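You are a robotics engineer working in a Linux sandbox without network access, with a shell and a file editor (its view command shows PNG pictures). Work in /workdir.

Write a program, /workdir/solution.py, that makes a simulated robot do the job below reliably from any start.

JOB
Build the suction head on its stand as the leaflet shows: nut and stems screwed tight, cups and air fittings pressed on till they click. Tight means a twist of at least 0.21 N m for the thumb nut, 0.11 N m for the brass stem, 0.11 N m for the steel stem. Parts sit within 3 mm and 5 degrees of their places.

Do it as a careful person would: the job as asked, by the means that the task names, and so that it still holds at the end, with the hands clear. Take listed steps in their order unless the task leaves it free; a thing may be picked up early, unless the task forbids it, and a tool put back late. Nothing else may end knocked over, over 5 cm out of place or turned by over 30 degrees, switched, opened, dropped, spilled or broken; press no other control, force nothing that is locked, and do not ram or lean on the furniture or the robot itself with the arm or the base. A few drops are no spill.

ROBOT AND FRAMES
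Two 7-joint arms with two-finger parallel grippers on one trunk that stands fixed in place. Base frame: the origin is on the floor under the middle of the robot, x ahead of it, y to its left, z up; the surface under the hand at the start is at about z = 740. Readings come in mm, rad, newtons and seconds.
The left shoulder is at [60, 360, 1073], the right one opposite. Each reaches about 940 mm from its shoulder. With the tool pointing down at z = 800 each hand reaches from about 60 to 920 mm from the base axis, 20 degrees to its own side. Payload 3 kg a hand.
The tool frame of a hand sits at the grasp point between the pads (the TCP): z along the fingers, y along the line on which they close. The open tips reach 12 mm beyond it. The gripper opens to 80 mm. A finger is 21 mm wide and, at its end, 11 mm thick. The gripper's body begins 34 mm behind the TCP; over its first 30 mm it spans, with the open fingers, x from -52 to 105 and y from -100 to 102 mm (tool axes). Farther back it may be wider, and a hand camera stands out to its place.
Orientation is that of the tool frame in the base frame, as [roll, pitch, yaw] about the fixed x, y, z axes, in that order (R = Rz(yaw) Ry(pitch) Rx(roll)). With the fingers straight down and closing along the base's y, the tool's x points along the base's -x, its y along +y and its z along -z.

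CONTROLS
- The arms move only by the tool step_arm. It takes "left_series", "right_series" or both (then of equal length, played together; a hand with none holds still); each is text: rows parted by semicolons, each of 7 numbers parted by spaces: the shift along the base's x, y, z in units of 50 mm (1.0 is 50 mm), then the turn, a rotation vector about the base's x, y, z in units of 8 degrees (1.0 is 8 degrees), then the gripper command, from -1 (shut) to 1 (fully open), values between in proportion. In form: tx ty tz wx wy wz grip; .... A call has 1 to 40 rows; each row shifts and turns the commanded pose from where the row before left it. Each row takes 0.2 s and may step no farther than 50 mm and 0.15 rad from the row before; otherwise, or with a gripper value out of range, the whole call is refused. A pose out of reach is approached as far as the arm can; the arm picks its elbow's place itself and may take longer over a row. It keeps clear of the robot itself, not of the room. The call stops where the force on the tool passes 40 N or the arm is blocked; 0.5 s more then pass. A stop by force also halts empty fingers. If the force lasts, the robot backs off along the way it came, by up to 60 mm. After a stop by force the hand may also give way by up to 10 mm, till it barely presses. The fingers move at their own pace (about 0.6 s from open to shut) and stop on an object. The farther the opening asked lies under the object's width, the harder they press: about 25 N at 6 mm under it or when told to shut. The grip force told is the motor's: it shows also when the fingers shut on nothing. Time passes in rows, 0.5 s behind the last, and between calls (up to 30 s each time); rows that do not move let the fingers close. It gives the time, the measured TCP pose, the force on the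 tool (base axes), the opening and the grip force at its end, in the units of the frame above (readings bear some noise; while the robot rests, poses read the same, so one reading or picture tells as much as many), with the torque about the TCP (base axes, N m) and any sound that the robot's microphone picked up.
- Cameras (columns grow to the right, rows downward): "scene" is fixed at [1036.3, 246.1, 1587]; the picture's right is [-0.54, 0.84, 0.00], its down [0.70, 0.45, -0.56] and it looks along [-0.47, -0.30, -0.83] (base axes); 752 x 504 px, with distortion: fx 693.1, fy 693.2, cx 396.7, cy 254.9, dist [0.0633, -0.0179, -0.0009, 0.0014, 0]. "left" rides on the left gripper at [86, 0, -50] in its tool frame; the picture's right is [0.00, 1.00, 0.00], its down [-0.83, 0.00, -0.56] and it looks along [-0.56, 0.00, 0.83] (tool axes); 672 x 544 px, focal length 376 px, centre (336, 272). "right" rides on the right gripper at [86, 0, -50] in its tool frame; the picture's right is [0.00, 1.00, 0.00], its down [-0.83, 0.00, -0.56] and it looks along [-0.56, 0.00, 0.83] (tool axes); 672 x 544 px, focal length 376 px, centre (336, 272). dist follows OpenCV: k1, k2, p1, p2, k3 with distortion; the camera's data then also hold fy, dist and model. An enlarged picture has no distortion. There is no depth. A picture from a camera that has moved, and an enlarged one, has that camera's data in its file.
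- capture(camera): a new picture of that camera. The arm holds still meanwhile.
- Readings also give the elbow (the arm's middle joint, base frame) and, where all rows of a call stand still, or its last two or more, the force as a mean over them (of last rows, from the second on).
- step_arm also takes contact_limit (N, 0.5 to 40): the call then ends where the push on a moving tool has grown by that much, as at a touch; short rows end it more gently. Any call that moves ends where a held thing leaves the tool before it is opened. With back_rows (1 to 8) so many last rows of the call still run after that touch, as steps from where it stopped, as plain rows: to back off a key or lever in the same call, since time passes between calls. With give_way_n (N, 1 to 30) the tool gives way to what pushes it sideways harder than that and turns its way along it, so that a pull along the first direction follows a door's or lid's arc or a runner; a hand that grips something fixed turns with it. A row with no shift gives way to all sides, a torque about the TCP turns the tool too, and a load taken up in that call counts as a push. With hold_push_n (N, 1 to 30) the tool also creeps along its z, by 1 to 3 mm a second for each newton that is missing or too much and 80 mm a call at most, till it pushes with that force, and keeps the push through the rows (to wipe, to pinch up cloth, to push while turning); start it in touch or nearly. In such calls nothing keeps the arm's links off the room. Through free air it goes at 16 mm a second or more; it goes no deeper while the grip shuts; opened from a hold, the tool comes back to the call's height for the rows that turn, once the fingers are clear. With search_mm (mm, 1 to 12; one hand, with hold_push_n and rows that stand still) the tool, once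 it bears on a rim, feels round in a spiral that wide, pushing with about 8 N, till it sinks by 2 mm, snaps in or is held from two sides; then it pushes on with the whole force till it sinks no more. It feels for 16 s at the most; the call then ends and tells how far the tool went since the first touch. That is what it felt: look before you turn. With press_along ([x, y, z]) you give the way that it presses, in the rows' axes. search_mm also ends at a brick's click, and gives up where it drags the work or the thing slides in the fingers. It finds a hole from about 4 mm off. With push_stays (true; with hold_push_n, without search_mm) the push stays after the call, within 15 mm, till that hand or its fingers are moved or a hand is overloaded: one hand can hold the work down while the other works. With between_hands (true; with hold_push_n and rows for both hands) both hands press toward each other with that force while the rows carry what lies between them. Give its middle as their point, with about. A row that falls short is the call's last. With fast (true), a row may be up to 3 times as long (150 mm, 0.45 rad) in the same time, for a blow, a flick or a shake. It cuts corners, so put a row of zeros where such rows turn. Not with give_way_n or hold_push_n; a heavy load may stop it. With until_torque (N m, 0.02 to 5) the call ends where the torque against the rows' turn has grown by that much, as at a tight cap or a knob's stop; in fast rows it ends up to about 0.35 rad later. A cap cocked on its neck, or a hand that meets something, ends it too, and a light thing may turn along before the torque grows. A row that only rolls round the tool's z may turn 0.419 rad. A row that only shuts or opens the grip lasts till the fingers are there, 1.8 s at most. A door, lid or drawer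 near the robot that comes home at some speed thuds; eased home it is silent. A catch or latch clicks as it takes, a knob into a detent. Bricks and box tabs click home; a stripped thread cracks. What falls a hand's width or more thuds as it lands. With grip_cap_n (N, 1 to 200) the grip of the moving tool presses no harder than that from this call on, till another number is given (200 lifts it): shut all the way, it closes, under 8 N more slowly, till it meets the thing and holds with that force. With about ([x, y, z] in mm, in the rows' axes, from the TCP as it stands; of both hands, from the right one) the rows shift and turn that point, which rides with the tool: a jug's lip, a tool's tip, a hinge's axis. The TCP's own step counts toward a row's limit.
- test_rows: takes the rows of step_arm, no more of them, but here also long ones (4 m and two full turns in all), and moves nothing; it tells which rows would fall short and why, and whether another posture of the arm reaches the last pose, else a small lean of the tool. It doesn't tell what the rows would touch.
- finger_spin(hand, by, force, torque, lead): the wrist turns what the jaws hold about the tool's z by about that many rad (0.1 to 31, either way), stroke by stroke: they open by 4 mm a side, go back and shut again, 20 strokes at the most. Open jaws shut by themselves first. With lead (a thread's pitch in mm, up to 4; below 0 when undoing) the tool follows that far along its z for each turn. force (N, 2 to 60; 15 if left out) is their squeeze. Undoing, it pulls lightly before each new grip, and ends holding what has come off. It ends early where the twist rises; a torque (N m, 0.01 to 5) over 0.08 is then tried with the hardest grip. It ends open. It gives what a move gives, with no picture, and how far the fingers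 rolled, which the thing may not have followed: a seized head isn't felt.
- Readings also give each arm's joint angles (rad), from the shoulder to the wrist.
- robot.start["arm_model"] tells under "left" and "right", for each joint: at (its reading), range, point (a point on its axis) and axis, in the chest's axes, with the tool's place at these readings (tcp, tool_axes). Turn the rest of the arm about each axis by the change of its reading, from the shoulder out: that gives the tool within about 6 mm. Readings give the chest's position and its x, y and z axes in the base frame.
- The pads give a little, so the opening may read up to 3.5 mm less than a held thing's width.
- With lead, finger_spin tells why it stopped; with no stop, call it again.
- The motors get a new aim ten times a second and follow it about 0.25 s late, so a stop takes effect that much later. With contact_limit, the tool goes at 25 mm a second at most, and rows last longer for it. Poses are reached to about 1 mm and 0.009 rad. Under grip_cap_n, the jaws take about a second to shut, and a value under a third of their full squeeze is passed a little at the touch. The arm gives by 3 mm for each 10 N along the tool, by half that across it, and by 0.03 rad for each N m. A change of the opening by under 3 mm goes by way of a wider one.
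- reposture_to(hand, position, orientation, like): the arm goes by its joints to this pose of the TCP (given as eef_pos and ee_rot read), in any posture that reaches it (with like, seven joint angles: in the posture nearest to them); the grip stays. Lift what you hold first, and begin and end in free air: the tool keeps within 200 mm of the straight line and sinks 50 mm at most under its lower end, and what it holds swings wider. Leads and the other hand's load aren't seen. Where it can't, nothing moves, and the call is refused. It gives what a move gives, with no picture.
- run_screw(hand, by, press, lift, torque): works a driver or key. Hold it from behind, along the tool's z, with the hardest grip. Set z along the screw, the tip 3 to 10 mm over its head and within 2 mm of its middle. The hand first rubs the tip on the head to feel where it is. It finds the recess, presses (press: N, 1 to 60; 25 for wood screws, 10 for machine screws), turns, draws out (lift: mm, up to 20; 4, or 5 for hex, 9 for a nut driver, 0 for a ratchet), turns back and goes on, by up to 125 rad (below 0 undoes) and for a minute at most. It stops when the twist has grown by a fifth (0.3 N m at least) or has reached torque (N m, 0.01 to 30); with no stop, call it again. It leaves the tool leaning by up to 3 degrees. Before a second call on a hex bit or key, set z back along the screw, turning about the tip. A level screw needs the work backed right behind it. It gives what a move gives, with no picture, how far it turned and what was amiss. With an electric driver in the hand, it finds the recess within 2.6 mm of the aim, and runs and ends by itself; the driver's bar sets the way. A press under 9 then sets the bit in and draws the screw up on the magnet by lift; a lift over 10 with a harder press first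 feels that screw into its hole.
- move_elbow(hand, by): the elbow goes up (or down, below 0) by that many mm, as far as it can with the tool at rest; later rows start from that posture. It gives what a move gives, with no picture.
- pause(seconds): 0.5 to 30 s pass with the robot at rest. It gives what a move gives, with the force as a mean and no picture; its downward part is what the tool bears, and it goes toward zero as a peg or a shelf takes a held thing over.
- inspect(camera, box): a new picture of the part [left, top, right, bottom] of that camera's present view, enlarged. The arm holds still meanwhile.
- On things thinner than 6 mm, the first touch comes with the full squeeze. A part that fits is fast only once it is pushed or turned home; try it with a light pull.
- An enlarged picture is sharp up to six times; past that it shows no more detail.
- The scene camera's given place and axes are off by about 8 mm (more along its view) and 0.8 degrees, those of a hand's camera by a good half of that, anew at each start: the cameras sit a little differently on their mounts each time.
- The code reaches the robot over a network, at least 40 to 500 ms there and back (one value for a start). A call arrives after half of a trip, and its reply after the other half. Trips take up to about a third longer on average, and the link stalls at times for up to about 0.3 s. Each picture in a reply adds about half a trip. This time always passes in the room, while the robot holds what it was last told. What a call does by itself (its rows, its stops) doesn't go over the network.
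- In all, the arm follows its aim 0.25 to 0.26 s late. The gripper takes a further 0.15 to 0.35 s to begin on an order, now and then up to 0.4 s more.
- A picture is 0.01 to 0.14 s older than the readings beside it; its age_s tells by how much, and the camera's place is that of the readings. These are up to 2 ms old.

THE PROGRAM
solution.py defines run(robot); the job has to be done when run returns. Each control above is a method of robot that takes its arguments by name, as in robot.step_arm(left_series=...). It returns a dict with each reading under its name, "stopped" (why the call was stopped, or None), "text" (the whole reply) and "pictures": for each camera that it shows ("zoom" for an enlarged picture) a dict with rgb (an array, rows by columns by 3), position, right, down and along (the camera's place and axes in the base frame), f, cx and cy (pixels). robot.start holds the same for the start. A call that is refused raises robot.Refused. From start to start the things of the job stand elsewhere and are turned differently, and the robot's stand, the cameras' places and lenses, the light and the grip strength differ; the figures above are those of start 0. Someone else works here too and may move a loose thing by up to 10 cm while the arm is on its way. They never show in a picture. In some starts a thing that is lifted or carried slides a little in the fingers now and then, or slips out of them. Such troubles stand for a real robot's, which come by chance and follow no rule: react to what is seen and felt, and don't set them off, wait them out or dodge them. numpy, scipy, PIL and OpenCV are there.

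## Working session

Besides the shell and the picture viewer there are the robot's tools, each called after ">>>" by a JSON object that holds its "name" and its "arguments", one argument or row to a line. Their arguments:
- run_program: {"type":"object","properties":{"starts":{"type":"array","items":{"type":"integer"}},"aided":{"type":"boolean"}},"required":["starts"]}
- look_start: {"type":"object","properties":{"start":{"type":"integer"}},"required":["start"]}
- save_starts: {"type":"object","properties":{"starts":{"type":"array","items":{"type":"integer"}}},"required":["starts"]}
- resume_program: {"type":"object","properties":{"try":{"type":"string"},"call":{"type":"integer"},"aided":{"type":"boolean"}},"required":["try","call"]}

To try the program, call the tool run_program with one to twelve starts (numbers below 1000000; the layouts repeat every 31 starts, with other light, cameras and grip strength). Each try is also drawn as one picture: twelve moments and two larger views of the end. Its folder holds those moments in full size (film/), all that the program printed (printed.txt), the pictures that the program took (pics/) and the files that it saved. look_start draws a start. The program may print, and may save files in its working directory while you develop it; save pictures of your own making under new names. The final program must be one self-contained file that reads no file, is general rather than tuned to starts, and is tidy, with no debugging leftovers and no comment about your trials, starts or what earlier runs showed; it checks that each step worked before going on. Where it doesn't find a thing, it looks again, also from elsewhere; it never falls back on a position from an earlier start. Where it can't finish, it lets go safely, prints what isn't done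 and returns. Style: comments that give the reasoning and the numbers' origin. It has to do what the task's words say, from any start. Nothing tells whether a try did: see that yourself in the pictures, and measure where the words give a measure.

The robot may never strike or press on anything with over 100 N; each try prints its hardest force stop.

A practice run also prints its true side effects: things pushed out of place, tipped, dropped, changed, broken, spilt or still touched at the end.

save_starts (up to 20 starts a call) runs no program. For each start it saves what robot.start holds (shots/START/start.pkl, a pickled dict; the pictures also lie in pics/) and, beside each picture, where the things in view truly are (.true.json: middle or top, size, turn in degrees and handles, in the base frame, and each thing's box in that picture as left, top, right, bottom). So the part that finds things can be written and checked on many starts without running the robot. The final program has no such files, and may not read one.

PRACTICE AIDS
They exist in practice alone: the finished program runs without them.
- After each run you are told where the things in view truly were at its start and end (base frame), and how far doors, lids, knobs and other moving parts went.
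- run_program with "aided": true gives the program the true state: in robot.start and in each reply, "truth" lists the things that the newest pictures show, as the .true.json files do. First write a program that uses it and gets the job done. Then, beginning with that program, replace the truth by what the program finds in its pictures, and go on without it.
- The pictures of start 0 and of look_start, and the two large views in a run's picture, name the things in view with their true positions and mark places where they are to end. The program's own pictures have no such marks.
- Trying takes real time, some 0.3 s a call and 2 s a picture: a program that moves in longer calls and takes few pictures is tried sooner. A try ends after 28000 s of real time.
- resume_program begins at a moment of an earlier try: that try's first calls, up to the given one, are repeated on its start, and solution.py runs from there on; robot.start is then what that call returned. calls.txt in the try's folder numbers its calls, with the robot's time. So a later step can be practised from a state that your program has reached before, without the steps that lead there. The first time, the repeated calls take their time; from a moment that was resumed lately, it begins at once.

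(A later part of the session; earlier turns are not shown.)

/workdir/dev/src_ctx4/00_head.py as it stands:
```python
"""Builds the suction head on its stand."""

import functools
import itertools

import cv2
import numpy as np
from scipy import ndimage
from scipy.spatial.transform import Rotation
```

```bash
cd /workdir && cat src/00_head.py src/10_geometry.py src/20_shapes.py src/25_parts.py
```

```text
"""Builds the suction head on its stand."""

import collections
import functools
import itertools
import re

import cv2
import numpy as np
from scipy import ndimage
from scipy.spatial.transform import Rotation

# ---------------------------------------------------------------------------
# Geometry: poses and solids. Lengths are mm, angles rad, forces N.
# ---------------------------------------------------------------------------

UP = np.array([0.0, 0.0, 1.0])
note = checkpoint = lambda *words: None  # DEV


class Setback(Exception):
    """A step didn't work; it may be tried anew."""


class NoWay(Setback):
    """A hand can't get to where it was to go, and hasn't moved."""


def turn(vector):
    """Rotation matrix of a rotation vector."""
    return cv2.Rodrigues(np.asarray(vector, float).reshape(3, 1))[0]


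def turn_of(matrix):
    """Rotation vector of a rotation matrix."""
    return Rotation.from_matrix(matrix).as_rotvec()


def unit(vector):
    vector = np.asarray(vector, float)
    return vector / np.maximum(np.linalg.norm(vector, axis=-1, keepdims=True), 1e-9)


def length(vector):
    return float(np.linalg.norm(vector))


def level(angle):
    """The horizontal direction at this angle from the base's x."""
    return np.array([np.cos(angle), np.sin(angle), 0.0])


def bearing(vector):
    return float(np.arctan2(vector[1], vector[0]))


def wrap(angle, period=2 * np.pi):
    return (angle + period / 2) % period - period / 2


def angle_between(a, b):
    return float(np.arccos(np.clip(unit(a) @ unit(b), -1, 1)))


def swing(a, b):
    """The shortest rotation that takes direction a to direction b."""
    axis = np.cross(a, b)
    if length(axis) < 1e-9:
        axis = np.cross(a, [0.6, 0.8, 0.1])
    return turn(unit(axis) * angle_between(a, b))


class Pose:
    """A place p and axes R (as columns)."""

    def __init__(self, p=(0, 0, 0), R=None):
        self.p = np.array(p, float)
        self.R = np.eye(3) if R is None else np.array(R, float)

    def __matmul__(self, other):
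        return Pose(self.p + self.R @ other.p, self.R @ other.R)

    def inverse(self):
        return Pose(-self.R.T @ self.p, self.R.T)

    def out(self, points):
        return np.asarray(points, float) @ self.R.T + self.p

    def into(self, points):
        return (np.asarray(points, float) - self.p) @ self.R

    def shifted(self, by):
        return Pose(self.p + by, self.R)

    def raised(self, by):
        return Pose(self.p + UP * by, self.R)

    def turned(self, vector, about=None):
        about = self.p if about is None else about
        R = turn(vector)
        return Pose(about + R @ (self.p - about), R @ self.R)

    def toward(self, other, share):
        return Pose(self.p + (other.p - self.p) * share,
                    turn(turn_of(other.R @ self.R.T) * share) @ self.R)

    @property
    def axis(self):
        return self.R[:, 2]

    @property
    def yaw(self):
        return bearing(self.R[:, 0])

    @property
    def tilt(self):
        return angle_between(self.axis, UP)

    @property
    def lying(self):
        return abs(self.axis[2]) < 0.6


def upright(p, yaw=0.0):
    return Pose(p, turn(UP * yaw))


def circle(radius, centre, spacing=1.5):
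    """Points and tangents round a level circle."""
    count = int(np.clip(2 * np.pi * radius / spacing, 14, 72))
    a = np.arange(count) * 2 * np.pi / count
    c, s, zero = np.cos(a), np.sin(a), np.zeros(count)
    return np.c_[c, s, zero] * radius + centre, np.c_[-s, c, zero]


def segment(a, b, spacing=1.5):
    """Points and tangents along a straight edge, its ends left out."""
    a, b = np.array(a, float), np.array(b, float)
    count = int(np.clip(length(b - a) / spacing, 1, 36))
    share = (np.arange(count)[:, None] + 0.5) / count
    return a + (b - a) * share, np.tile(unit(b - a), (count, 1))


def joined(pieces):
    return tuple(np.concatenate(column) for column in zip(*pieces))


class Lathe:
    """A turned solid. Its outline runs from the axis at the bottom to the axis at the top, as
    (radius, height, colour of the face that begins there)."""

    CELL, RIM = 0.2, 14.0

    def __init__(self, outline, at=(0, 0), smooth=()):
        self.rh = np.array([point[:2] for point in outline], float)
        self.colours = [point[2] for point in outline[:-1]]
        self.at = np.array([at[0], at[1], 0.0])
        self.rings = [circle(r, self.at + UP * h) for k, (r, h) in enumerate(self.rh)
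                      if r > 0 and k not in smooth]
        self.low = np.array([0.0, self.rh[:, 1].min() - self.RIM])
        self.high = self.rh.max(0) + self.RIM
        r, h = np.meshgrid(*(np.arange(a, b + self.CELL, self.CELL) for a, b in zip(self.low, self.high)),
                           indexing="ij")
        gap, inside = np.full(r.shape, np.inf), np.zeros(r.shape, bool)
        for (r0, h0), (r1, h1) in zip(self.rh, self.rh[1:]):
            share = np.clip(((r - r0) * (r1 - r0) + (h - h0) * (h1 - h0))
                            / ((r1 - r0) ** 2 + (h1 - h0) ** 2), 0, 1)
            gap = np.minimum(gap, np.hypot(r - r0 - share * (r1 - r0), h - h0 - share * (h1 - h0)))
            if h0 != h1:
                inside ^= ((h0 > h) != (h1 > h)) & (r < r0 + (h - h0) * (r1 - r0) / (h1 - h0))
        self.field = np.where(inside, -gap, gap).astype(np.float32)

    def distance(self, points):
        r = np.hypot(points[..., 0] - self.at[0], points[..., 1] - self.at[1])
        h = points[..., 2]
        rc, hc = np.minimum(r, self.high[0]), np.clip(h, self.low[1], self.high[1])
        near = self.field[(rc / self.CELL + 0.5).astype(int), ((hc - self.low[1]) / self.CELL + 0.5).astype(int)]
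        return near + np.hypot(r - rc, h - hc)

    def edges(self, eye):
        """Its rings, and the lines where each face turns away from the eye."""
        pieces, eye = list(self.rings), eye - self.at
        for (r0, h0), (r1, h1) in zip(self.rh, self.rh[1:]):
            if abs(h1 - h0) > 1.4:
                cosine = (r0 + (r1 - r0) / (h1 - h0) * (eye[2] - h0)) / max(np.hypot(*eye[:2]), 1e-6)
                for side in (-1, 1) if abs(cosine) < 0.95 else ():
                    way = level(bearing(eye) + side * np.arccos(cosine))
                    pieces.append(segment(self.at + way * r0 + UP * h0, self.at + way * r1 + UP * h1))
        return joined(pieces)

    def skin(self, spacing):
        points, colours = [], []
        for a, b, colour in zip(self.rh, self.rh[1:], self.colours):
            for r, h, _ in segment([*a, 0], [*b, 0], spacing)[0]:
                count = max(3, int(2 * np.pi * r / spacing))
                angles = np.arange(count) * 2 * np.pi / count + h
                points += [self.at + level(angle) * r + UP * h for angle in angles]
                colours += [colour] * count
        return np.array(points), np.array(colours)


class Slab:
    """A convex outline (counter-clockwise) drawn out from one height to another."""

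    def __init__(self, outline, bottom, top, colour):
        self.corners = np.array(outline, float)
        self.bottom, self.top, self.colour = bottom, top, colour
        sides = np.roll(self.corners, -1, 0) - self.corners
        self.normals = unit(np.c_[sides[:, 1], -sides[:, 0]])
        self.offsets = (self.normals * self.corners).sum(1)
        self.lines = joined([segment([*a, z], [*(a + side), z], 3) for z in (bottom, top)
                             for a, side in zip(self.corners, sides)]
                            + [segment([*a, bottom], [*a, top], 3) for a in self.corners if len(sides) == 4])

    def distance(self, points):
        across = (points[..., :2] @ self.normals.T - self.offsets).max(-1)
        along = np.maximum(self.bottom - points[..., 2], points[..., 2] - self.top)
        return np.minimum(np.maximum(across, along), 0) + np.hypot(np.maximum(across, 0), np.maximum(along, 0))

    def edges(self, eye):
        return self.lines

    def skin(self, spacing):
        low, high = self.corners.min(0), self.corners.max(0)
        grid = np.stack(np.meshgrid(*(np.arange(a + spacing / 2, b, spacing) for a, b in zip(low, high))), -1)
        grid = grid[(grid @ self.normals.T - self.offsets).max(-1) < -1]
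        points = [np.c_[grid, np.full(len(grid), z)] for z in (self.bottom, self.top)]
        for z in segment([0, 0, self.bottom], [0, 0, self.top], spacing)[0][:, 2]:
            points += [segment([*a, z], [*b, z], spacing)[0]
                       for a, b in zip(self.corners, np.roll(self.corners, -1, 0))]
        points = np.concatenate(points)
        return points, np.array([self.colour] * len(points))


class Moved:
    """A solid set at a pose within its shape."""

    def __init__(self, solid, pose):
        self.solid, self.pose = solid, pose

    def distance(self, points):
        return self.solid.distance(self.pose.into(points))

    def edges(self, eye):
        points, tangents = self.solid.edges(self.pose.into(eye))
        return self.pose.out(points), tangents @ self.pose.R.T

    def skin(self, spacing):
        points, colours = self.solid.skin(spacing)
        return self.pose.out(points), colours


def box(x0, x1, y0, y1, bottom, top, colour="any"):
    return Slab([(x0, y0), (x1, y0), (x1, y1), (x0, y1)], bottom, top, colour)


def peg(radius, bottom, top, at, tip=1.5):
    """A steel pin with a tapered tip."""
    return Lathe([(0, bottom, "any"), (radius, bottom, "any"), (radius, top - tip, "any"),
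                  (radius - 0.7 * tip, top, "any"), (0, top)], at, smooth=(2,))


class Shape:
    """Solids that belong together, and the mouths of holes in them as (radius, x, y, z)."""

    def __init__(self, solids, holes=(), spacing=4.0):
        self.solids = solids
        self.holes = [circle(hole[0], np.array(hole[1:], float), 1.0) for hole in holes]
        points, colours = joined([solid.skin(spacing) for solid in solids])
        outer = self.distance(points) > -0.3
        self.points, self.colours = points[outer], colours[outer]
        self.cloud = np.concatenate([self.points, self.edges(UP * 1e6)[0]])
        self.middle = (self.cloud.min(0) + self.cloud.max(0)) / 2
        self.radius = np.linalg.norm(self.cloud - self.middle, axis=1).max() + 1
        self.round = len(solids) == 1 and isinstance(solids[0], Lathe) and not any(hole[1] or hole[2] for hole in holes)
        self.looks = {}

    def distance(self, points):
        return np.min([solid.distance(points) for solid in self.solids], axis=0)

    def edges(self, eye):
        return joined([solid.edges(eye) for solid in self.solids] + self.holes)

    def look(self, eye):
        """A sample of the edges (points, tangents) and of the faces (points, colours) that show from about there.
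        It is kept, for directions 4 degrees apart, as a search asks for it many times."""
        way = eye - self.middle
        spin = bearing(way) * self.round
        key = (round((bearing(way) - spin) / 0.07), round(angle_between(way, UP) / 0.07), round(4 * np.log(length(way))))
        if key not in self.looks:
            eye = self.middle + turn(UP * key[0] * 0.07) @ turn([0, key[1] * 0.07, 0]) @ UP * np.exp(key[2] / 4)
            self.looks[key] = []
            for points, more in (self.edges(eye), (self.points, self.colours)):
                seen = np.flatnonzero(~Thing(self, Pose()).hides(points, eye))
                seen = seen[::1 + len(seen) // 130]
                self.looks[key] += [points[seen], more[seen]]
        points, tangents, faces, colours = self.looks[key]
        back = turn(UP * spin).T
        return points @ back, tangents @ back, faces @ back, colours


class Thing:
    """A shape at a pose."""

    def __init__(self, shape, pose):
        self.shape, self.pose = shape, pose

    @property
    def middle(self):
        return self.pose.out(self.shape.middle)

    @property
    def cloud(self):
        return self.pose.out(self.shape.cloud)

    def distance(self, points):
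        return self.shape.distance(self.pose.into(points))

    def gap(self, points):
        """Least distance to any of the points; only those near the thing are tried."""
        rough = np.linalg.norm(points - self.middle, axis=-1) - self.shape.radius
        near = rough < 30
        return float(self.distance(points[near]).min()) if near.any() else float(rough.min())

    def hides(self, points, eye):
        """Which of the points the thing hides from the eye: their sight lines are walked."""
        ways = unit(eye - points)
        along = ((self.middle - points) * ways).sum(1)
        half = self.shape.radius ** 2 - ((self.middle - points) ** 2).sum(1) + along ** 2
        half = np.sqrt(np.maximum(half, 0))
        begin = np.maximum(along - half, 0.5)
        end = np.minimum(along + half, np.linalg.norm(eye - points, axis=1))
        hidden = np.zeros(len(points), bool)
        walking = np.flatnonzero(begin < end)
        while len(walking):
            gap = self.distance(points[walking] + ways[walking] * begin[walking, None])
            hidden[walking] = gap < -0.25
            begin[walking] += np.maximum(gap, 0.8)
            walking = walking[~hidden[walking] & (begin[walking] < end[walking])]
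        return hidden


def in_sight(points, eye, things):
    seen = np.ones(len(points), bool)
    for thing in things:
        seen[seen] = ~thing.hides(points[seen], eye)
    return seen


# ---------------------------------------------------------------------------
# The things of the job, as measured on the things themselves. z = 0 is each one's foot.
# ---------------------------------------------------------------------------

def one_colour(colour, outline, **options):
    return Lathe([(r, h, colour) for r, h in outline], **options)


def both_faces(height, holes):
    return [(r, x, y, z) for r, x, y in holes for z in (0, height)]


def stem_shape(colour, thread, knurl, barb):
    """Thread, knurled body, spring, collar and the barb that takes a cup."""
    return Shape([Lathe([(0, 0, colour), (thread, 0, colour), (thread, 7.7, colour), (knurl, 7.7, colour),
                         (knurl, 30.2, colour), (5.0, 30.2, "any"), (5.0, 46.2, colour), (7.4, 46.2, colour),
                         (7.4, 52.7, colour), (barb, 52.7, colour), (barb, 58.0, colour),
                         (barb - 1.3, 60.3, colour), (0, 60.3)], smooth=(5, 6, 10))], spacing=3)


def cup_shape(colour, neck, fold, waist, lip, floor):
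    """Neck, one fold of bellows, and the lip with its hollow."""
    return Shape([one_colour(colour, [(0, 0), (neck, 0), (neck, 11.3), (fold, 15.3), (waist, 19.5), (lip, 24.7),
                                      (lip, 25.6), (lip - 1, 25.6), (floor, 20.2), (0, 20.2)], smooth=(5, 7, 8))],
                 [(2.0, 0, 0, 20.2), (neck - 4, 0, 0, 0)], spacing=3)


def arm_outline():
    """Round a hub of radius 27 and, 166 mm on, a tip of radius 14."""
    side = np.arccos((27 - 14) / 166)
    return ([(level(a) * 14)[:2] + (166, 0) for a in np.linspace(-side, side, 11)]
            + [(level(a) * 27)[:2] for a in np.linspace(side, 2 * np.pi - side, 19)])


PIN_RADIUS = 18.0  # the stand's pins, the flange's dowels and their holes all lie on this circle
SEAT_TOP = 30.0
STAND = Shape([
    box(-53.7, 198.9, -44.8, 44.8, 0, 9.6, "slate"),
    one_colour("orange", [(0, 9.6), (31.85, 9.6), (31.85, SEAT_TOP - 1.2), (30.4, SEAT_TOP), (0, SEAT_TOP)]),
    peg(2.95, SEAT_TOP, 38, (PIN_RADIUS, 0)), peg(2.95, SEAT_TOP, 38, (-PIN_RADIUS, 0)),
    box(134.8, 158.4, -11.9, 11.9, 9.6, 61.8, "pale")],
    [(1.95, x, y, 14.3) for x in (-42.3, 187.5) for y in (-33, 33)], spacing=7)
TRAY_TOP = 16.0
TRAY_ON_BENCH = Pose([219.6, 139.9, 0])  # the tray is bolted down beside the stand
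WALL = 590.0  # the wall behind the bench, along the stand's y
TRAY = Shape([box(-87.2, 87.2, -55, 55, 0, TRAY_TOP, "grey"),
              peg(1.8, TRAY_TOP, 24, (-60, -30), 1), peg(1.8, TRAY_TOP, 24, (0, -30), 1),
              peg(4.3, TRAY_TOP, 20, (-30, 0), 0.8), peg(4.3, TRAY_TOP, 20, (30, 0), 0.8)],
             [(7, -60, 30, TRAY_TOP), (5.2, 0, 30, TRAY_TOP), (5.2, 60, 30, TRAY_TOP), (5.2, 60, -30, TRAY_TOP)],
             spacing=7)
FLANGE = Shape([one_colour("blue", [(0, 0), (27.9, 0), (27.9, 17.8), (0, 17.8)]), peg(3.9, 17.8, 64, (0, 0)),
                peg(2.5, 17.8, 42, (0, PIN_RADIUS), 2), peg(2.5, 17.8, 42, (0, -PIN_RADIUS), 2)],
               [(3.3, x, 0, 0) for x in (-PIN_RADIUS, PIN_RADIUS)])
SPACER = Shape([one_colour("black", [(0, 0), (25.9, 0), (25.9, 13.8), (0, 13.8)])],
               both_faces(13.8, [(4.5, 0, 0), (3.0, 0, PIN_RADIUS), (3.0, 0, -PIN_RADIUS)]))
ARM = Shape([Slab(arm_outline(), 0, 10, "pale")],
            both_faces(10, [(4.5, 0, 0), (3.0, 0, PIN_RADIUS), (3.0, 0, -PIN_RADIUS),
                            (4.5, 52, 0), (6.3, 90, 0), (4.5, 128, 0), (4.5, 166, 0)]), spacing=5)
WASHER = Shape([one_colour("steel", [(0, 0), (15.9, 0), (15.9, 7.7), (0, 7.7)])],
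               both_faces(7.7, [(4.6, 0, 0)]), spacing=3)
NUT = Shape([one_colour("red", [(0, 0), (10, 0), (10, 7), (14.6, 7), (14.6, 19), (0, 19)])],
            both_faces(19, [(4.2, 0, 0)]), spacing=3)
BRASS_STEM = stem_shape("brass", 5.8, 10.8, 3.9)
STEEL_STEM = stem_shape("steel", 3.8, 8.8, 2.9)
BLACK_CUP = cup_shape("black", 8.0, 14.3, 9.3, 16.9, 4.0)
ORANGE_CUP = cup_shape("orange", 7.0, 10.0, 6.5, 11.9, 5.5)
FITTING = Shape([Lathe([(0, 0, "brass"), (3.9, 0, "brass"), (3.9, 8, "black"), (6.8, 8, "black"),
                        (6.8, 25, "black"), (4.4, 25, "any"), (4.4, 27.1, "blue"), (6.9, 27.1, "blue"),
                        (6.9, 29.1, "blue"), (0, 29.1)], smooth=(5, 6))], [(3.0, 0, 0, 29.1)], spacing=2.5)
# The leaflet's board leans back from its lower edge (the x axis) over a foot that lies on the mat.
LEAFLET = Shape([Moved(box(-210, 210, 0, 297, -3, 0, "pale"), Pose(R=turn([np.radians(63), 0, 0]))),
                 box(-210, 210, 6, 193, 0, 1, "any")], spacing=12)

# The hand in the tool frame, as seen and as felt with a pin: boxes (x0, x1, y0, y1, z0, z1) and a rim round each.
# A finger is drawn with its pad's face at y = 0. The body bulges in two balls; the last three are its plug and camera.
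FINGER_BOXES = [(-10.5, 10.5, 0, 12.5, 4, 12, 0), (-10.5, 10.5, 0, 16.5, -5.5, 4, 0),
                (-10.5, 10.5, 5, 21, -23, -5.5, 0), (-10.5, 10.5, 11, 31, -34, -23, 0)]
BODY_BOXES = [(-31.5, 31.5, -102, 102, -134, -34.3, 0), (0, 0, 51, 51, -86, -86, 54), (0, 0, 0, 0, -215, -130, 48),
              (-52, -31, -16, 16, -80, -41.5, 0), (31, 80, -10, 10, -96, -66, 0), (76, 110, -13, 13, -81, -44, 0)]
FINGER = Shape([box(*corners[:6]) for corners in FINGER_BOXES], spacing=8)
LENS = Pose([86, 0, -50], [[0, -0.8266, -0.5628], [1, 0, 0], [0, -0.5628, 0.8266]])


def fingers(tool, width):
    return [Thing(FINGER, tool @ upright([0, side * width / 2, 0], np.pi * (side < 0))) for side in (1, -1)]


class Hand:
    """The hand's room at one opening. It is the same on both sides of its xz plane, so one side stands for both."""

    def __init__(self, width):
        boxes = np.array(BODY_BOXES + FINGER_BOXES, np.float32)
        spans, self.rims = boxes[:, :6].reshape(-1, 3, 2), boxes[:, 6]
        spans[len(BODY_BOXES):, 1] += width / 2
        self.centres, self.halves = spans.mean(2), (spans[..., 1] - spans[..., 0]) / 2

    def gap(self, tool, points, most):
        """From the nearest of the points, told up to the given distance."""
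        local = tool.into(points).astype(np.float32)
        local[:, 1] = np.abs(local[:, 1])
        local = local[(local[:, 2] < 12 + most) & (local[:, 1] < 105 + most) & (np.abs(local[:, 0] - 29) < 82 + most)]
        x, y, z = (np.abs(local[:, k] - self.centres[:, k, None]) - self.halves[:, k, None] for k in range(3))
        outside = np.sqrt(np.maximum(x, 0) ** 2 + np.maximum(y, 0) ** 2 + np.maximum(z, 0) ** 2)
        inside = np.minimum(np.maximum(np.maximum(x, y), z), 0)
        return float((outside + inside - self.rims[:, None]).min(initial=most))

    def lowest(self, tool, fingers_only=False):
        up = tool.R[2] * [1, -np.sign(tool.R[2, 1]), 1]
        heights = self.centres @ up - self.halves @ np.abs(up) - self.rims
        return tool.p[2] + float(heights[len(BODY_BOXES) * fingers_only:].min())


class Part(Thing):
    """A loose part. Its pose is None while it isn't known.

    seat: where its foot belongs, from the middle of the stand's seat at table height.
    cue: the colour by which it is spotted, and that patch's height and size.
    sure: the likeness that only the part itself reaches; it is lower for parts with faint edges.
    bands: where it can be gripped, best first, as (x, lowest point of the pads on it, width);
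        those that begin below 0 are for when it is upside down.
    entry: how far it goes on or in, and how much of that it has to be screwed or pressed.
    period: the turn about its axis after which it is the same again; 0 for any turn.
    topples: the tilts (degrees) at which it can lie, other than upright.
    twist: how tight it is to be screwed (N m). clicks: it is pressed on."""

    def __init__(self, name, shape, seat, cue, sure, bands, entry, period=0.0, topples=(), twist=None, clicks=False):
        super().__init__(shape, None)
        self.name, self.seat, self.cue, self.sure, self.bands = name, Pose(seat), cue, sure, bands
        (self.entry, self.driven), self.period, self.topples = entry, period, np.radians(topples)
        self.twist, self.clicks = twist, clicks
        # Let go at less than this tilt, it drops onto its foot: 0.6 of the angle at which it would tip over.
        self.leeway = 0.6 * np.arctan2(np.abs(shape.cloud[shape.cloud[:, 2] < 0.1, 1]).max(), shape.middle[2])
        self.done = False
        self.clicked = False  # heard since it was last lifted
        self.examined = False  # seen from close by and from several sides since it was last moved
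        self.last_place = None  # where to look first once it is lost
        self.misses = []  # places where it was expected, but not seen

    def forget(self):
        if self.pose:
            self.last_place, self.pose = self.middle, None
        self.done = self.examined = False

    def miss(self):
        self.misses.append(self.middle)
        self.forget()

    def skewed(self, skew):
        """Its pose once fingers that shut at an angle to it have turned it where it lies."""
        return self.pose.turned(UP * skew, self.pose.out(UP * self.bands[0][1]))

    def resting(self, spot, yaw, tilt=0.0):
        """Its pose with its middle over a spot and its lowest point at the spot's height."""
        axes = turn(UP * yaw) @ turn([0, tilt, 0])
        middle = axes @ self.shape.middle
        return Pose(spot - [middle[0], middle[1], (self.shape.cloud @ axes[2]).min()], axes)

    def poses(self, spot, tilts):
        """All the ways it can be turned at those tilts, in steps of 12 to 20 degrees."""
        level_yaws = np.arange(0, self.period, 0.2) if self.period else [0.0]
        return [self.resting(spot, yaw, tilt) for tilt in tilts
                for yaw in (np.arange(18) * np.pi / 9 if 0 < tilt < 3.1 else level_yaws)]


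def parts_of_the_job():
    """In the leaflet's order. Each lies on the one before; threads and spigots go into the arm, 72 mm up."""
    # The tool arm balances at x = 67; it tapers, so the pads meet it with their edge nearer to the hub.
    along_arm = [(x, 1.3, 55.7 - 0.157 * x) for x in (67, 77, 57, 88, 46)]
    fitting = dict(shape=FITTING, cue=("blue", 28, 12), sure=0.42, entry=(8, 1.5), topples=(90, 180), clicks=True,
                   bands=[(0, 14, 13.6), (0, 18, 13.6), (0, 10, 13.6), (0, 21, 13.6), (0, -1, 13.6)])
    return [
        Part("tool flange", FLANGE, (0, 0, 30), ("blue", 14, 50), 0.48, [(0, 26, 7.8), (0, 37, 7.8), (0, 46, 7.8)], (8, 0),
             period=np.pi, topples=(90,)),
        Part("spacer", SPACER, (0, 0, 48), ("black", 10, 46), 0.48, [(0, 2.5, 51.8), (0, 7, 51.8)], (46, 0),
             period=np.pi, topples=(90,)),
        Part("tool arm", ARM, (0, 0, 62), ("pale", 10, 40), 0.48, along_arm, (32, 0), period=2 * np.pi),
        Part("washer", WASHER, (0, 0, 72), ("steel", 7, 28), 0.52, [(0, 1.3, 31.8)], (22, 0), topples=(90,)),
        Part("thumb nut", NUT, (0, 0, 80), ("red", 15, 26), 0.55,
             [(0, 7.5, 29.2), (0, 11, 29.2), (0, -6, 29.2), (0, -9, 29.2)], (13.5, 7), topples=(90, 180, 57), twist=0.21),
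        Part("brass stem", BRASS_STEM, (90, 0, 64.3), ("brass", 15, 22), 0.44,
             [(0, 19.5, 21.6), (0, 15, 21.6), (0, 23, 21.6), (0, 10, 21.6)], (7.5, 3.3), topples=(90,), twist=0.11),
        Part("steel stem", STEEL_STEM, (166, 0, 64.3), ("steel", 52, 15), 0.47,
             [(0, 19.5, 17.6), (0, 15, 17.6), (0, 23, 17.6), (0, 10, 17.6)], (7.5, 3.3), topples=(90,), twist=0.11),
        Part("black cup", BLACK_CUP, (90, 0, 117), ("black", 18, 26), 0.53,
             [(0, 13, 33.8), (0, 18, 33.8), (0, -3, 28.6), (0, -6, 28.6)], (7.6, 4), topples=(68, 180), clicks=True),
        Part("orange cup", ORANGE_CUP, (166, 0, 117), ("orange", 17, 20), 0.53,
             [(0, 13, 23.8), (0, 18, 23.8), (0, -3, 20), (0, -6, 20)], (7.6, 4), topples=(80, 180), clicks=True),
        Part("inner air fitting", seat=(52, 0, 64), **fitting),
        Part("outer air fitting", seat=(128, 0, 64), **fitting)]
```

```bash
cd /workdir && cat src/30_vision.py src/35_search.py src/36_fixtures.py src/37_finder.py
```

```text
# ---------------------------------------------------------------------------
# Vision: models are laid over the pictures and moved till their edges meet those seen.
# ---------------------------------------------------------------------------

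class Camera:
    """What is learnt about one camera: how it really sits on its mount, and its colour cast."""

    def __init__(self):
        self.error, self.cast, self.known = Pose(), None, False
        self.shift, self.shifts = np.zeros(3), []

    def compare(self, told, expected):
        """The place told with a picture lies up to 1 mm, always the same way, from where the tool's reading puts it."""
        if not self.known:
            self.shifts.append(expected - told)
            self.shift = np.mean(self.shifts, axis=0)


class View:
    """One picture and the place it was taken from."""

    def __init__(self, picture, camera, screens=()):
        u, _, v = np.linalg.svd(np.column_stack([picture[key] for key in ("right", "down", "along")]))
        self.told = Pose(picture["position"], u @ v)
        self.camera, self.screens = camera, list(screens)
        self.f = float(picture["f"])
        self.centre = np.array([picture["cx"], picture["cy"]], float) - 0.5
        self.rgb = cv2.GaussianBlur(picture["rgb"].astype(np.float32), (0, 0), 0.8)
        self.size = np.array(self.rgb.shape[1::-1])
        self.sketches = {}

    @property
    def pose(self):
        return self.told.shifted(self.camera.shift) @ self.camera.error

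    @property
    def tool(self):
        return self.told.shifted(self.camera.shift) @ LENS.inverse()

    def pixels(self, points):
        local = self.pose.into(points)
        return local[..., :2] / np.maximum(local[..., 2:], 1e-3) * self.f + self.centre

    def holds(self, pixels, margin=2):
        return ((pixels >= margin) & (pixels <= self.size - 1 - margin)).all(-1)

    def scale(self, point):
        """Pixels to the mm at a point."""
        return self.f / max(self.pose.into(point)[2], 1.0)

    def outline(self, thing, others=(), screened=True):
        """The thing's edge points that this view should show, their pixels, and the edges' normals there."""
        eye = self.pose.p
        points, tangents = thing.shape.edges(thing.pose.into(eye))
        points, tangents = thing.pose.out(points), tangents @ thing.pose.R.T
        pixels = self.pixels(points)
        keep = self.holds(pixels)
        keep[keep] = in_sight(points[keep], eye, [thing, *others, *self.screens * screened])
        return points[keep], pixels[keep], self.normals(points[keep], tangents[keep])

    def normals(self, points, tangents):
        return unit(self.pixels(points + 0.2 * tangents) - self.pixels(points))[:, ::-1] * [1, -1]


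def mosaic(tiles):
    """One picture from two rows of two. The exposure differs between pictures, so it is matched at the seams."""
    def below(upper, lower):
        return np.concatenate([upper, lower * np.median((upper[-1] + 1) / (lower[0] + 1))])

    rows = [below(*(tile["rgb"].swapaxes(0, 1).astype(np.float32) for tile in row)).swapaxes(0, 1) for row in tiles]
    return dict(tiles[0][0], rgb=np.ascontiguousarray(below(*rows)))


def sample(image, pixels):
    """An image's values at a 2-d array of pixel positions."""
    return cv2.remap(image, pixels.astype(np.float32), None, cv2.INTER_LINEAR, borderMode=cv2.BORDER_REPLICATE)


def edge_offsets(view, pixels, normals, reach):
    """How far along each normal (pixels) the nearest clear edge lies, and how clear it is (0 to 1)."""
    steps = np.arange(-np.ceil(reach) - 2, np.ceil(reach) + 2.1)
    lines = pixels[:, None] + normals[:, None] * steps[:, None]
    along = (normals[:, ::-1] * [1, -1])[:, None]
    profile = sum(sample(view.rgb, lines + along * side) for side in (-2, -1, 0, 1, 2)) / 5
    slope = np.linalg.norm(profile[:, 2:] - profile[:, :-2], axis=2)
    # Contrast counts against the brightness round it, so that black on dark grey is an edge too.
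    contrast = slope / (profile[:, 1:-1].mean(2) + 30)
    clear = contrast / (contrast + 0.1)
    peaks = (slope[:, 1:-1] >= slope[:, :-2]) & (slope[:, 1:-1] >= slope[:, 2:])
    best = (peaks * clear[:, 1:-1] * np.exp(-0.7 * (steps[2:-2] / reach) ** 2)).argmax(1) + 1
    rows = np.arange(len(best))
    a, b, c = slope[rows, best - 1], slope[rows, best], slope[rows, best + 1]
    fraction = np.clip(0.5 * (a - c) / np.minimum(a - 2 * b + c, -1e-6), -0.5, 0.5)
    return steps[1:-1][best] + fraction, np.where(peaks[rows, best - 1] & (b > 3), clear[rows, best], 0)


def fit(thing, views, freedom, reaches=(2.0, 1.2, 0.8, 0.5, 0.4), others=(), cameras=(), axes=np.eye(3)):
    """Moves a thing (and corrects the cameras named) till its edges lie on the pictures' edges.

    freedom: how far the thing may plausibly be off, as mm along and rad about the axes.
    reaches: how far (mm) an edge is looked for, round by round.
    Returns the share of its edges that were found in the pictures."""
    first, count, share = thing.pose, 6 + 6 * len(cameras), 0.0
    pivot = thing.shape.middle
    # A hand camera's mount is off by about 5 mm and 0.5 degrees (task sheet).
    stiffness = np.diag(1 / np.maximum(np.r_[freedom, ([6.0] * 3 + [0.012] * 3) * len(cameras)], 1e-4) ** 2)
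    stiffness[:6, :6] = np.kron(np.eye(2), axes) @ stiffness[:6, :6] @ np.kron(np.eye(2), axes).T
    for reach in reaches:
        rows, gaps, weights, widths, total = [], [], [], [], 0
        for view in views:
            points, pixels, normals = view.outline(thing, others)
            if len(points) < 6:
                continue
            scale, pose = view.scale(thing.middle), view.pose
            width = max(reach * scale, 2.0)
            offsets, clear = edge_offsets(view, pixels, normals, width)
            local = pose.into(points)
            slope = np.c_[normals, -(normals * local[:, :2]).sum(1) / local[:, 2]] * (view.f / local[:, 2:])
            outer = slope @ pose.R.T
            row = np.zeros((len(points), count))
            row[:, :6] = np.c_[outer, np.cross(points - thing.middle, outer)]
            if view.camera in cameras:
                k = 6 + 6 * cameras.index(view.camera)
                row[:, k:k + 6] = np.c_[-slope, np.cross(slope, local)]
            # Neighbouring edge points err together, so each counts as good to 0.4 mm plus a pixel only.
            rows.append(row)
            gaps.append(offsets)
            weights.append(clear / (0.4 * scale + 1) ** 2)
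            widths.append(np.full(len(points), width))
            total += len(points)
        if not rows:
            return 0.0
        rows, gaps, weights, widths = map(np.concatenate, (rows, gaps, weights, widths))
        drift = np.concatenate([thing.middle - first.out(pivot), turn_of(thing.pose.R @ first.R.T)]
                               + [np.r_[camera.error.p, turn_of(camera.error.R)] for camera in cameras])
        step = np.zeros(count)
        for tightness in (1.0, 1.5, 2.0, 2.5):
            trust = weights / (1 + (tightness * (gaps - rows @ step) / widths) ** 2) ** 2
            step = np.linalg.solve((rows.T * trust) @ rows + stiffness,
                                   (rows.T * trust) @ gaps - stiffness @ drift)
        thing.pose = thing.pose.turned(step[3:6], thing.middle).shifted(step[:3])
        for k, camera in enumerate(cameras, 1):
            camera.error = camera.error @ Pose(step[6 * k:6 * k + 3], turn(step[6 * k + 3:6 * k + 6]))
        share = float(((weights > 0) & (np.abs(gaps - rows @ step) < 0.75 * widths)).sum() / total)
    return share


def ramp(value, zero, one):
    return np.clip((value - zero) / (one - zero), 0, 1)


def mat_colour(rgb):
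    """The mat's colour in a picture, or None if little of it shows. It is the one large green area."""
    a, b = np.log((rgb[..., 0] + 4) / (rgb[..., 1] + 4)), np.log((rgb[..., 2] + 4) / (rgb[..., 1] + 4))
    green = (a + b < -0.27) & (a < -0.05) & (b < 0.08) & (a > -0.55) & (rgb[..., 1] > 40)
    return np.median(rgb[green], axis=0) if green.mean() > 0.05 else None


class Sketch:
    """A picture made smaller and turned into evidence, from 0 to 1, for edges and for colours."""

    WAYS = 8

    def __init__(self, view, shrink):
        self.shrink = shrink
        rgb = cv2.resize(view.rgb, None, fx=1 / shrink, fy=1 / shrink, interpolation=cv2.INTER_AREA)
        self.size = np.array(rgb.shape[1::-1])
        light = cv2.blur(rgb.mean(2), (3, 3))[..., None] + 30
        dx, dy = (cv2.Sobel(rgb, cv2.CV_32F, *order) / (4 * light) for order in ((1, 0), (0, 1)))
        slopes = np.array([np.linalg.norm(dx * np.cos(a) + dy * np.sin(a), axis=2)
                           for a in np.arange(self.WAYS) * np.pi / self.WAYS], np.float32)
        slopes /= slopes + 0.12
        # An edge that crosses the model's edge speaks against it.
        self.edges = (slopes - 0.6 * np.roll(slopes, self.WAYS // 2, 0)).astype(np.float16)
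        self.busy = slopes.max(0)
        # Beside white, the mat has 0.78 of the red and 0.915 of the blue: that undoes the colour cast.
        plain = (rgb / view.camera.cast * [0.78, 1, 0.915] + 0.05).astype(np.float32)
        a, b = np.log(plain[..., 0] / plain[..., 1]), np.log(plain[..., 2] / plain[..., 1])
        light, yellowness = plain.mean(2), -b / np.maximum(a, 0.05)
        neutral = ramp(a, -0.19, -0.1) * ramp(a, 0.3, 0.18) * ramp(np.abs(b), 0.35, 0.22)
        self.colours = {
            "mat": ramp(a, -0.1, -0.17) * ramp(b, 0.1, 0.02) * ramp(b, -0.35, -0.25),
            "blue": ramp(b - a, 0.4, 0.65) * ramp(b, 0.05, 0.2),
            "red": ramp(a, 0.2, 0.45) * ramp(yellowness, 0.4, 0.2),
            "orange": ramp(a, 0.15, 0.3) * ramp(yellowness, 0.12, 0.3) * ramp(yellowness, 2.2, 1.5),
            "brass": ramp(b, -0.25, -0.45) * ramp(yellowness, 1.4, 2.2),
            "black": np.maximum(neutral * ramp(light, 0.85, 0.5), ramp(light, 0.36, 0.24) * ramp(a, 0.4, 0.2)),
            "slate": neutral * ramp(light, 1.3, 1.0) * ramp(light, 0.25, 0.4),
            "steel": neutral * ramp(light, 0.1, 0.3),
            "grey": neutral * ramp(light, 0.65, 0.9),
            "pale": neutral * ramp(light, 0.8, 1.1)}
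        self.colours = {name: (255 * evidence).astype(np.uint8) for name, evidence in self.colours.items()}
        self.open = np.ones(rgb.shape[:2], np.uint8)
        for screen in view.screens:
            hull = cv2.convexHull((view.pixels(screen.cloud) / shrink).astype(np.int32))
            cv2.fillConvexPoly(self.open, hull, 0)

    def colour(self, name):
        return self.colours[name] / np.float32(255)

    def cells(self, pixels, moves=0):
        """Row and column of full-size pixels."""
        cells = ((pixels.astype(np.float32) + 0.5 + moves) / self.shrink).astype(np.int32)
        return np.clip(cells[..., 1], 0, self.size[1] - 1), np.clip(cells[..., 0], 0, self.size[0] - 1)


def sketch(view, point, step):
    """The view's sketch in which a pixel is about two thirds of a search step (mm) at the point."""
    grade = max(0, round(2 * np.log2(view.scale(point) * step / 1.5)))
    if grade not in view.sketches:
        view.sketches[grade] = Sketch(view, 2 ** (grade / 2))
    return view.sketches[grade]


def likeness(thing, shifts, views, step, others=(), past_fingers=False):
    """How much the views look like the thing, shifted by each of the shifts: 0 to about 0.8.
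    Views in which a finger covers the place are left out, unless it is looked for between the fingers."""
    total, count = np.zeros(len(shifts)), np.zeros(len(shifts))
    for view in views:
        spots, eye = view.pixels(thing.middle + shifts), view.pose.p
        seen = view.holds(spots, min(8, thing.shape.radius) * view.scale(thing.middle))
        drawn = sketch(view, thing.middle, step)
        if not past_fingers:
            seen &= drawn.open[drawn.cells(spots)] > 0
        if not seen.any():
            continue
        moves = (spots[seen] - view.pixels(thing.middle))[:, None].astype(np.float32)
        points, tangents, faces, colours = thing.shape.look(thing.pose.into(eye))
        points, tangents, faces = thing.pose.out(points), tangents @ thing.pose.R.T, thing.pose.out(faces)
        covers = [*others, *view.screens * past_fingers]
        edge, face = (in_sight(some, eye, covers) & view.holds(view.pixels(some)) for some in (points, faces))
        face &= colours != "any"
        if edge.sum() < 10:
            continue
        normals = view.normals(points[edge], tangents[edge])
        ways = np.round(np.arctan2(normals[:, 1], normals[:, 0]) * Sketch.WAYS / np.pi).astype(int) % Sketch.WAYS
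        edges = drawn.edges[(ways, *drawn.cells(view.pixels(points[edge]), moves))].mean(1, dtype=np.float32)
        paint = sum(drawn.colours[colour][drawn.cells(view.pixels(faces[face & (colours == colour)]), moves)].sum(1)
                    for colour in set(colours[face])) / max(255 * face.sum(), 1)
        # Edges alone are everywhere, so they count in full only where the colour is right too.
        weight = min(1, 0.1 + 1.5 * edge.mean())
        total[seen] += weight * (np.maximum(edges, 0) * (0.3 + 0.7 * paint) + 0.2 * paint)
        count[seen] += weight
    return total / (count + 0.2)


def square(reach, step):
    """Level shifts on a grid."""
    line = np.arange(-round(reach / step), round(reach / step) + 1) * step
    return np.array([(x, y, 0.0) for x in line for y in line])


def best_match(shape, poses, shifts, views, step, others=(), past_fingers=False):
    """The best of all poses with all shifts, as (likeness, pose)."""
    best = (-1.0, None)
    for pose in poses:
        scores = likeness(Thing(shape, pose), shifts, views, step, others, past_fingers)
        if scores.max() > best[0]:
            best = (float(scores.max()), pose.shifted(shifts[scores.argmax()]))
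    return best


class Chart:
    """The bench from above, on a grid that covers all that the hands can reach."""

    CELL = 2.0
    X, Y = np.arange(200, 1060, CELL), np.arange(-620, 620, CELL)
    GRID = np.stack(np.meshgrid(X, Y, [0.0], indexing="ij"), -1)[:, :, 0]

    @classmethod
    def layers(cls, views, colour, height):
        """For each view, the evidence for a colour at that height; masked where the view doesn't show the place."""
        layers = []
        for view in views:
            drawn = sketch(view, view.pose.out([0, 0, view.pose.p[2] - height]), 2.5)
            lens = np.array([[view.f, 0, view.centre[0]], [0, view.f, view.centre[1]], [0, 0, drawn.shrink]])
            corner = view.pose.into([cls.X[0], cls.Y[0], height])
            mapping = lens @ np.column_stack([view.pose.R[1] * cls.CELL, view.pose.R[0] * cls.CELL, corner])
            shown, evidence = (cv2.warpPerspective(image, mapping, (len(cls.Y), len(cls.X)),
                                                   flags=cv2.INTER_LINEAR | cv2.WARP_INVERSE_MAP)
                               for image in (drawn.open, drawn.colour(colour)))
            layers.append(np.ma.masked_array(evidence, shown == 0))
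        return np.ma.array(layers)

    @classmethod
    def colour(cls, views, colour, height):
        """What lies at that height shows in every view; a thing at another height in some only."""
        layers = cls.layers(views, colour, height)
        return (layers.mean(0) + layers.min(0)).filled(0) / 2

    @classmethod
    def peaks(cls, chart, size, least, most):
        """The middles of patches of about that size that stand out from their surroundings, best first."""
        smooth = np.subtract(*(share * cv2.GaussianBlur(chart.astype(np.float32), (0, 0), spread * size / cls.CELL)
                               for share, spread in ((1, 0.3), (0.7, 0.8))))
        tops = np.argwhere((smooth >= ndimage.maximum_filter(smooth, max(3, round(size / cls.CELL)))) & (smooth > least))
        tops = tops[np.argsort(-smooth[tuple(tops.T)])]
        spots = []
        for top in tops:
            if len(spots) < most and all(length(cls.GRID[tuple(top)] - spot) > size / 2 for spot in spots):
                spots.append(cls.GRID[tuple(top)])
        return spots

    @classmethod
    def cells(cls, points):
        cells = np.round((points[..., :2] - [cls.X[0], cls.Y[0]]) / cls.CELL).astype(int)
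        return np.clip(cells[..., 0], 0, len(cls.X) - 1), np.clip(cells[..., 1], 0, len(cls.Y) - 1)


def mat_outline(views, table):
    """Chart of the distance (mm) inside the mat's edge; below 0 outside it. The mat is convex."""
    mat = ndimage.binary_opening(Chart.layers(views, "mat", table).max(0).filled(0) > 0.6, iterations=3)
    labels, _ = ndimage.label(mat)
    cells = np.argwhere(np.bincount(labels[mat]).argmax() == labels)
    inside = cv2.fillConvexPoly(np.zeros(mat.shape, np.uint8), cv2.convexHull(cells[:, ::-1].astype(np.int32)), 1)
    return (ndimage.distance_transform_edt(inside) - ndimage.distance_transform_edt(1 - inside)) * Chart.CELL


def best_yaw(chart, spot, points, yaws):
    """The yaw at which a shape's points, set at the spot, cover most of what the chart shows."""
    return max(yaws, key=lambda yaw: chart[Chart.cells(upright(spot, yaw).out(points))].mean())


def find_stand(views, table):
    """The stand is known by its orange seat, 64 mm across; the dark plate gives its yaw."""
    plate, best = Chart.colour(views, "slate", table + 10), (0.15, None)
    for spot in Chart.peaks(Chart.colour(views, "orange", table + SEAT_TOP), 60, 0.1, 3):
        yaw = best_yaw(plate, spot, STAND.points[STAND.colours == "slate"], np.radians(np.arange(0, 360, 3)))
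        poses = [upright(spot + UP * table, yaw + more) for more in np.radians([-4, 0, 4])]
        best = max(best, best_match(STAND, poses, square(20, 4), views, 5), key=lambda match: match[0])
    return Thing(STAND, best[1]) if best[1] else None


def find_leaflet(views, stand):
    """The pose, facing the stand, at which the board is pale just inside its edge and not just outside."""
    def frame(border):
        corners = [(-210 - border, -border, 0), (210 + border, -border, 0),
                   (210 + border, 297 + border, 0), (-210 - border, 297 + border, 0)]
        points = np.concatenate([segment(a, b, 36)[0] for a, b in zip(corners, corners[1:] + corners[:1])])
        return LEAFLET.solids[0].pose.out(points)

    points = np.concatenate([frame(-14), frame(-70), frame(14)])
    signs = np.r_[np.ones(len(points) - len(frame(14))), -np.ones(len(frame(14)))]
    spots = Chart.GRID[::10, ::10].reshape(-1, 3) + UP * stand.pose.p[2]
    papers = []
    for view in views:
        drawn = sketch(view, stand.middle, 8)
        paper = cv2.blur(drawn.colour("pale"), (3, 3)) * (0.4 + 2 * cv2.blur(drawn.busy, (15, 15)))
        papers.append((view, drawn, (paper - 0.4 * drawn.colour("mat") - 0.3) * drawn.open))
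    best = (0.0, None)
    for yaw in np.radians(np.arange(0, 360, 6)):
        facing = spots[unit(stand.middle - spots) @ level(yaw - np.pi / 2) > 0.6]
        scores = np.zeros(len(facing))
        for view, drawn, paper in papers:
            pixels = view.pixels(facing[:, None] + upright([0, 0, 0], yaw).out(points))
            scores += (paper[drawn.cells(pixels)] * view.holds(pixels)) @ signs
        if len(scores) and scores.max() > best[0]:
            best = (scores.max(), upright(facing[scores.argmax()], yaw))
    return Thing(LEAFLET, best[1]) if best[1] else None


def heights_of(things, table):
    """Chart of the height above the table of what a part could lie on; pins and the like are left out."""
    chart = np.zeros(Chart.GRID.shape[:2], np.float32)
    for thing in things:
        cloud, cells = thing.cloud, Chart.cells(thing.cloud)
        np.maximum.at(chart, cells, cloud[:, 2] - table)
    return ndimage.grey_opening(ndimage.grey_closing(chart, 5), 5)


def footprint(things, margin=0):
    """Chart of what the things cover, seen from above, with a margin round them."""
    chart = np.zeros(Chart.GRID.shape[:2], np.uint8)
    for thing in things:
        hull = cv2.convexHull(np.column_stack(Chart.cells(thing.cloud)[::-1]).astype(np.int32))
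        cv2.fillConvexPoly(chart, hull, 1)
        cv2.polylines(chart, [hull], True, 1, 1 + round(2 * margin / Chart.CELL))
    return chart > 0


class Finder:
    """Looks for parts in a set of views, within a region of the chart, among the things known already."""

    def __init__(self, views, known, table, region):
        self.views, self.table = views, table
        self.known = [thing for thing in known if thing.shape is not LEAFLET]
        self.floor = heights_of(self.known, table)
        self.bare = ndimage.maximum_filter(self.floor, 3) < 2
        self.region = region
        self.clear = ndimage.binary_erosion(region, iterations=8) & (ndimage.maximum_filter(self.floor, 7) < 2)

    def chart(self, colour, height):
        """A colour's evidence at a height above the mat, or above the plate, arm or tray (10 to 16 mm up)."""
        low, high = (Chart.colour(self.views, colour, self.table + height + more) for more in (0, 12))
        return np.where(self.floor < 5, low, high) * self.region * (self.floor < 19)

    def spots(self, part, lying):
        """Likely places: patches of its colour on the bare mat and on the fixtures, and whatever isn't mat."""
        colour, height, size = part.cue
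        patch = self.chart(colour, 8 if lying else height)
        odd = 1 - Chart.layers(self.views, "mat", self.table + 8).max(0).filled(1)
        spots = []
        for chart, most in ((patch * self.bare, 3), (odd * self.clear, 4), (patch * ~self.bare, 4)):
            spots += [spot for spot in Chart.peaks(chart, size, 0.03, most) if all(length(spot - s) > 8 for s in spots)]
        return [spot + UP * self.table for spot in spots]

    def fixtures(self, height=2):
        """Spots all over what stands so high or higher, where a part may not stand out by its colour."""
        near = (ndimage.maximum_filter(self.floor, 9) > height) & self.region
        return Chart.GRID[::12, ::12][near[::12, ::12]] + UP * self.table

    def arm_poses(self, spot):
        """The tool arm is long: first its pale patch is matched on the chart."""
        chart = self.chart("pale", 10) * self.bare
        outline = ARM.solids[0].lines[0][::4] - ARM.middle
        points = np.concatenate([outline * [0.95, 0.75, 0], outline * [1.06, 1.35, 0]])
        signs, middles, best = np.repeat([1, -0.7], len(outline)), spot + square(80, 5), (-np.inf, None)
        for yaw in np.radians(np.arange(0, 360, 5)):
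            near = middles[np.abs((middles - spot) @ level(yaw + np.pi / 2)) < 12]
            scores = chart[Chart.cells(near[:, None] + points @ turn(UP * yaw).T)] @ signs
            if scores.max() > best[0]:
                best = (scores.max(), upright(near[scores.argmax()], yaw))
        return [best[1] @ upright([0, 0, 0], more) @ Pose(-ARM.middle * [1, 1, 0]) for more in (-0.04, 0, 0.04)]

    def match(self, part, poses, spot, reach, highest=19):
        """The best of the poses round a spot, on any of the surfaces there up to the highest."""
        under = np.unique(np.round(self.floor[Chart.cells(spot + square(reach, 6))] / 8) * 8)
        shifts = np.concatenate([square(reach, 3) + UP * z for z in {0, 8 * (highest > 19), *under[under < highest]}])
        score, pose = best_match(part.shape, poses, shifts, self.views, 3.5)
        if score < 0.2:
            return 0.0, None
        thing, leaning = Thing(part.shape, pose), 0.15 * (pose.tilt > 0.1)
        near = [other for other in self.known if other.gap(thing.cloud) < 25]
        fit(thing, self.views, [3, 3, 2, leaning, leaning, 0.2], (3, 2, 1.2), near)
        if not self.possible(thing, near):
            return 0.0, None
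        # What looked like the part there before and then wasn't has to look more like it each time.
        doubt = 0.8 ** sum(length(place - thing.middle) < 12 for place in part.misses)
        return doubt * float(likeness(thing, np.zeros((1, 3)), self.views, 2, near)[0]), thing.pose

    def possible(self, thing, near):
        """It neither floats (a washer's height is allowed for, as that may be unseen yet) nor is sunk in anything."""
        cloud = thing.cloud
        gaps = np.min([cloud[:, 2] - self.table] + [other.distance(cloud) for other in near], axis=0)
        twin = any(length(other.middle - thing.middle) < 9 for other in near)
        return -4.2 < gaps.min() < 10 and np.mean(gaps < -3) < 0.05 and not twin and self.region[Chart.cells(thing.middle)]

    def trials(self, part):
        """From the usual to the rare: the likeness that makes a trial needless, poses, a spot and how far round it."""
        for spot in self.spots(part, False):
            yield part.sure, self.arm_poses(spot) if part.shape is ARM else part.poses(spot, [0]), spot, 12
        lying = self.spots(part, True) if len(part.topples) else []
        for spot in lying:
            yield part.sure, part.poses(spot, part.topples), spot, 18
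        for spot in self.fixtures() if part.shape is not ARM else []:
            yield 0.85 * part.sure, part.poses(spot, [0]), spot, 12
        # Propped on an edge, a part may have any tilt.
        for spot in lying:
            yield 0.85 * part.sure, part.poses(spot, np.radians([35, 110, 145])), spot, 12
        # One that fell may also lie on top of the head, or beneath its arm.
        for spot in self.fixtures(19) if part.last_place is not None and part.shape is not ARM else []:
            yield 0.85 * part.sure, part.poses(spot, [0, *part.topples]), spot, 12, 85

    def search(self, part):
        """The likeliest pose, as (likeness, pose)."""
        best = (0.0, None)
        for enough, *trial in self.trials(part):
            if best[0] > enough:
                break
            best = max(best, self.match(part, *trial), key=lambda match: match[0])
        return best
```

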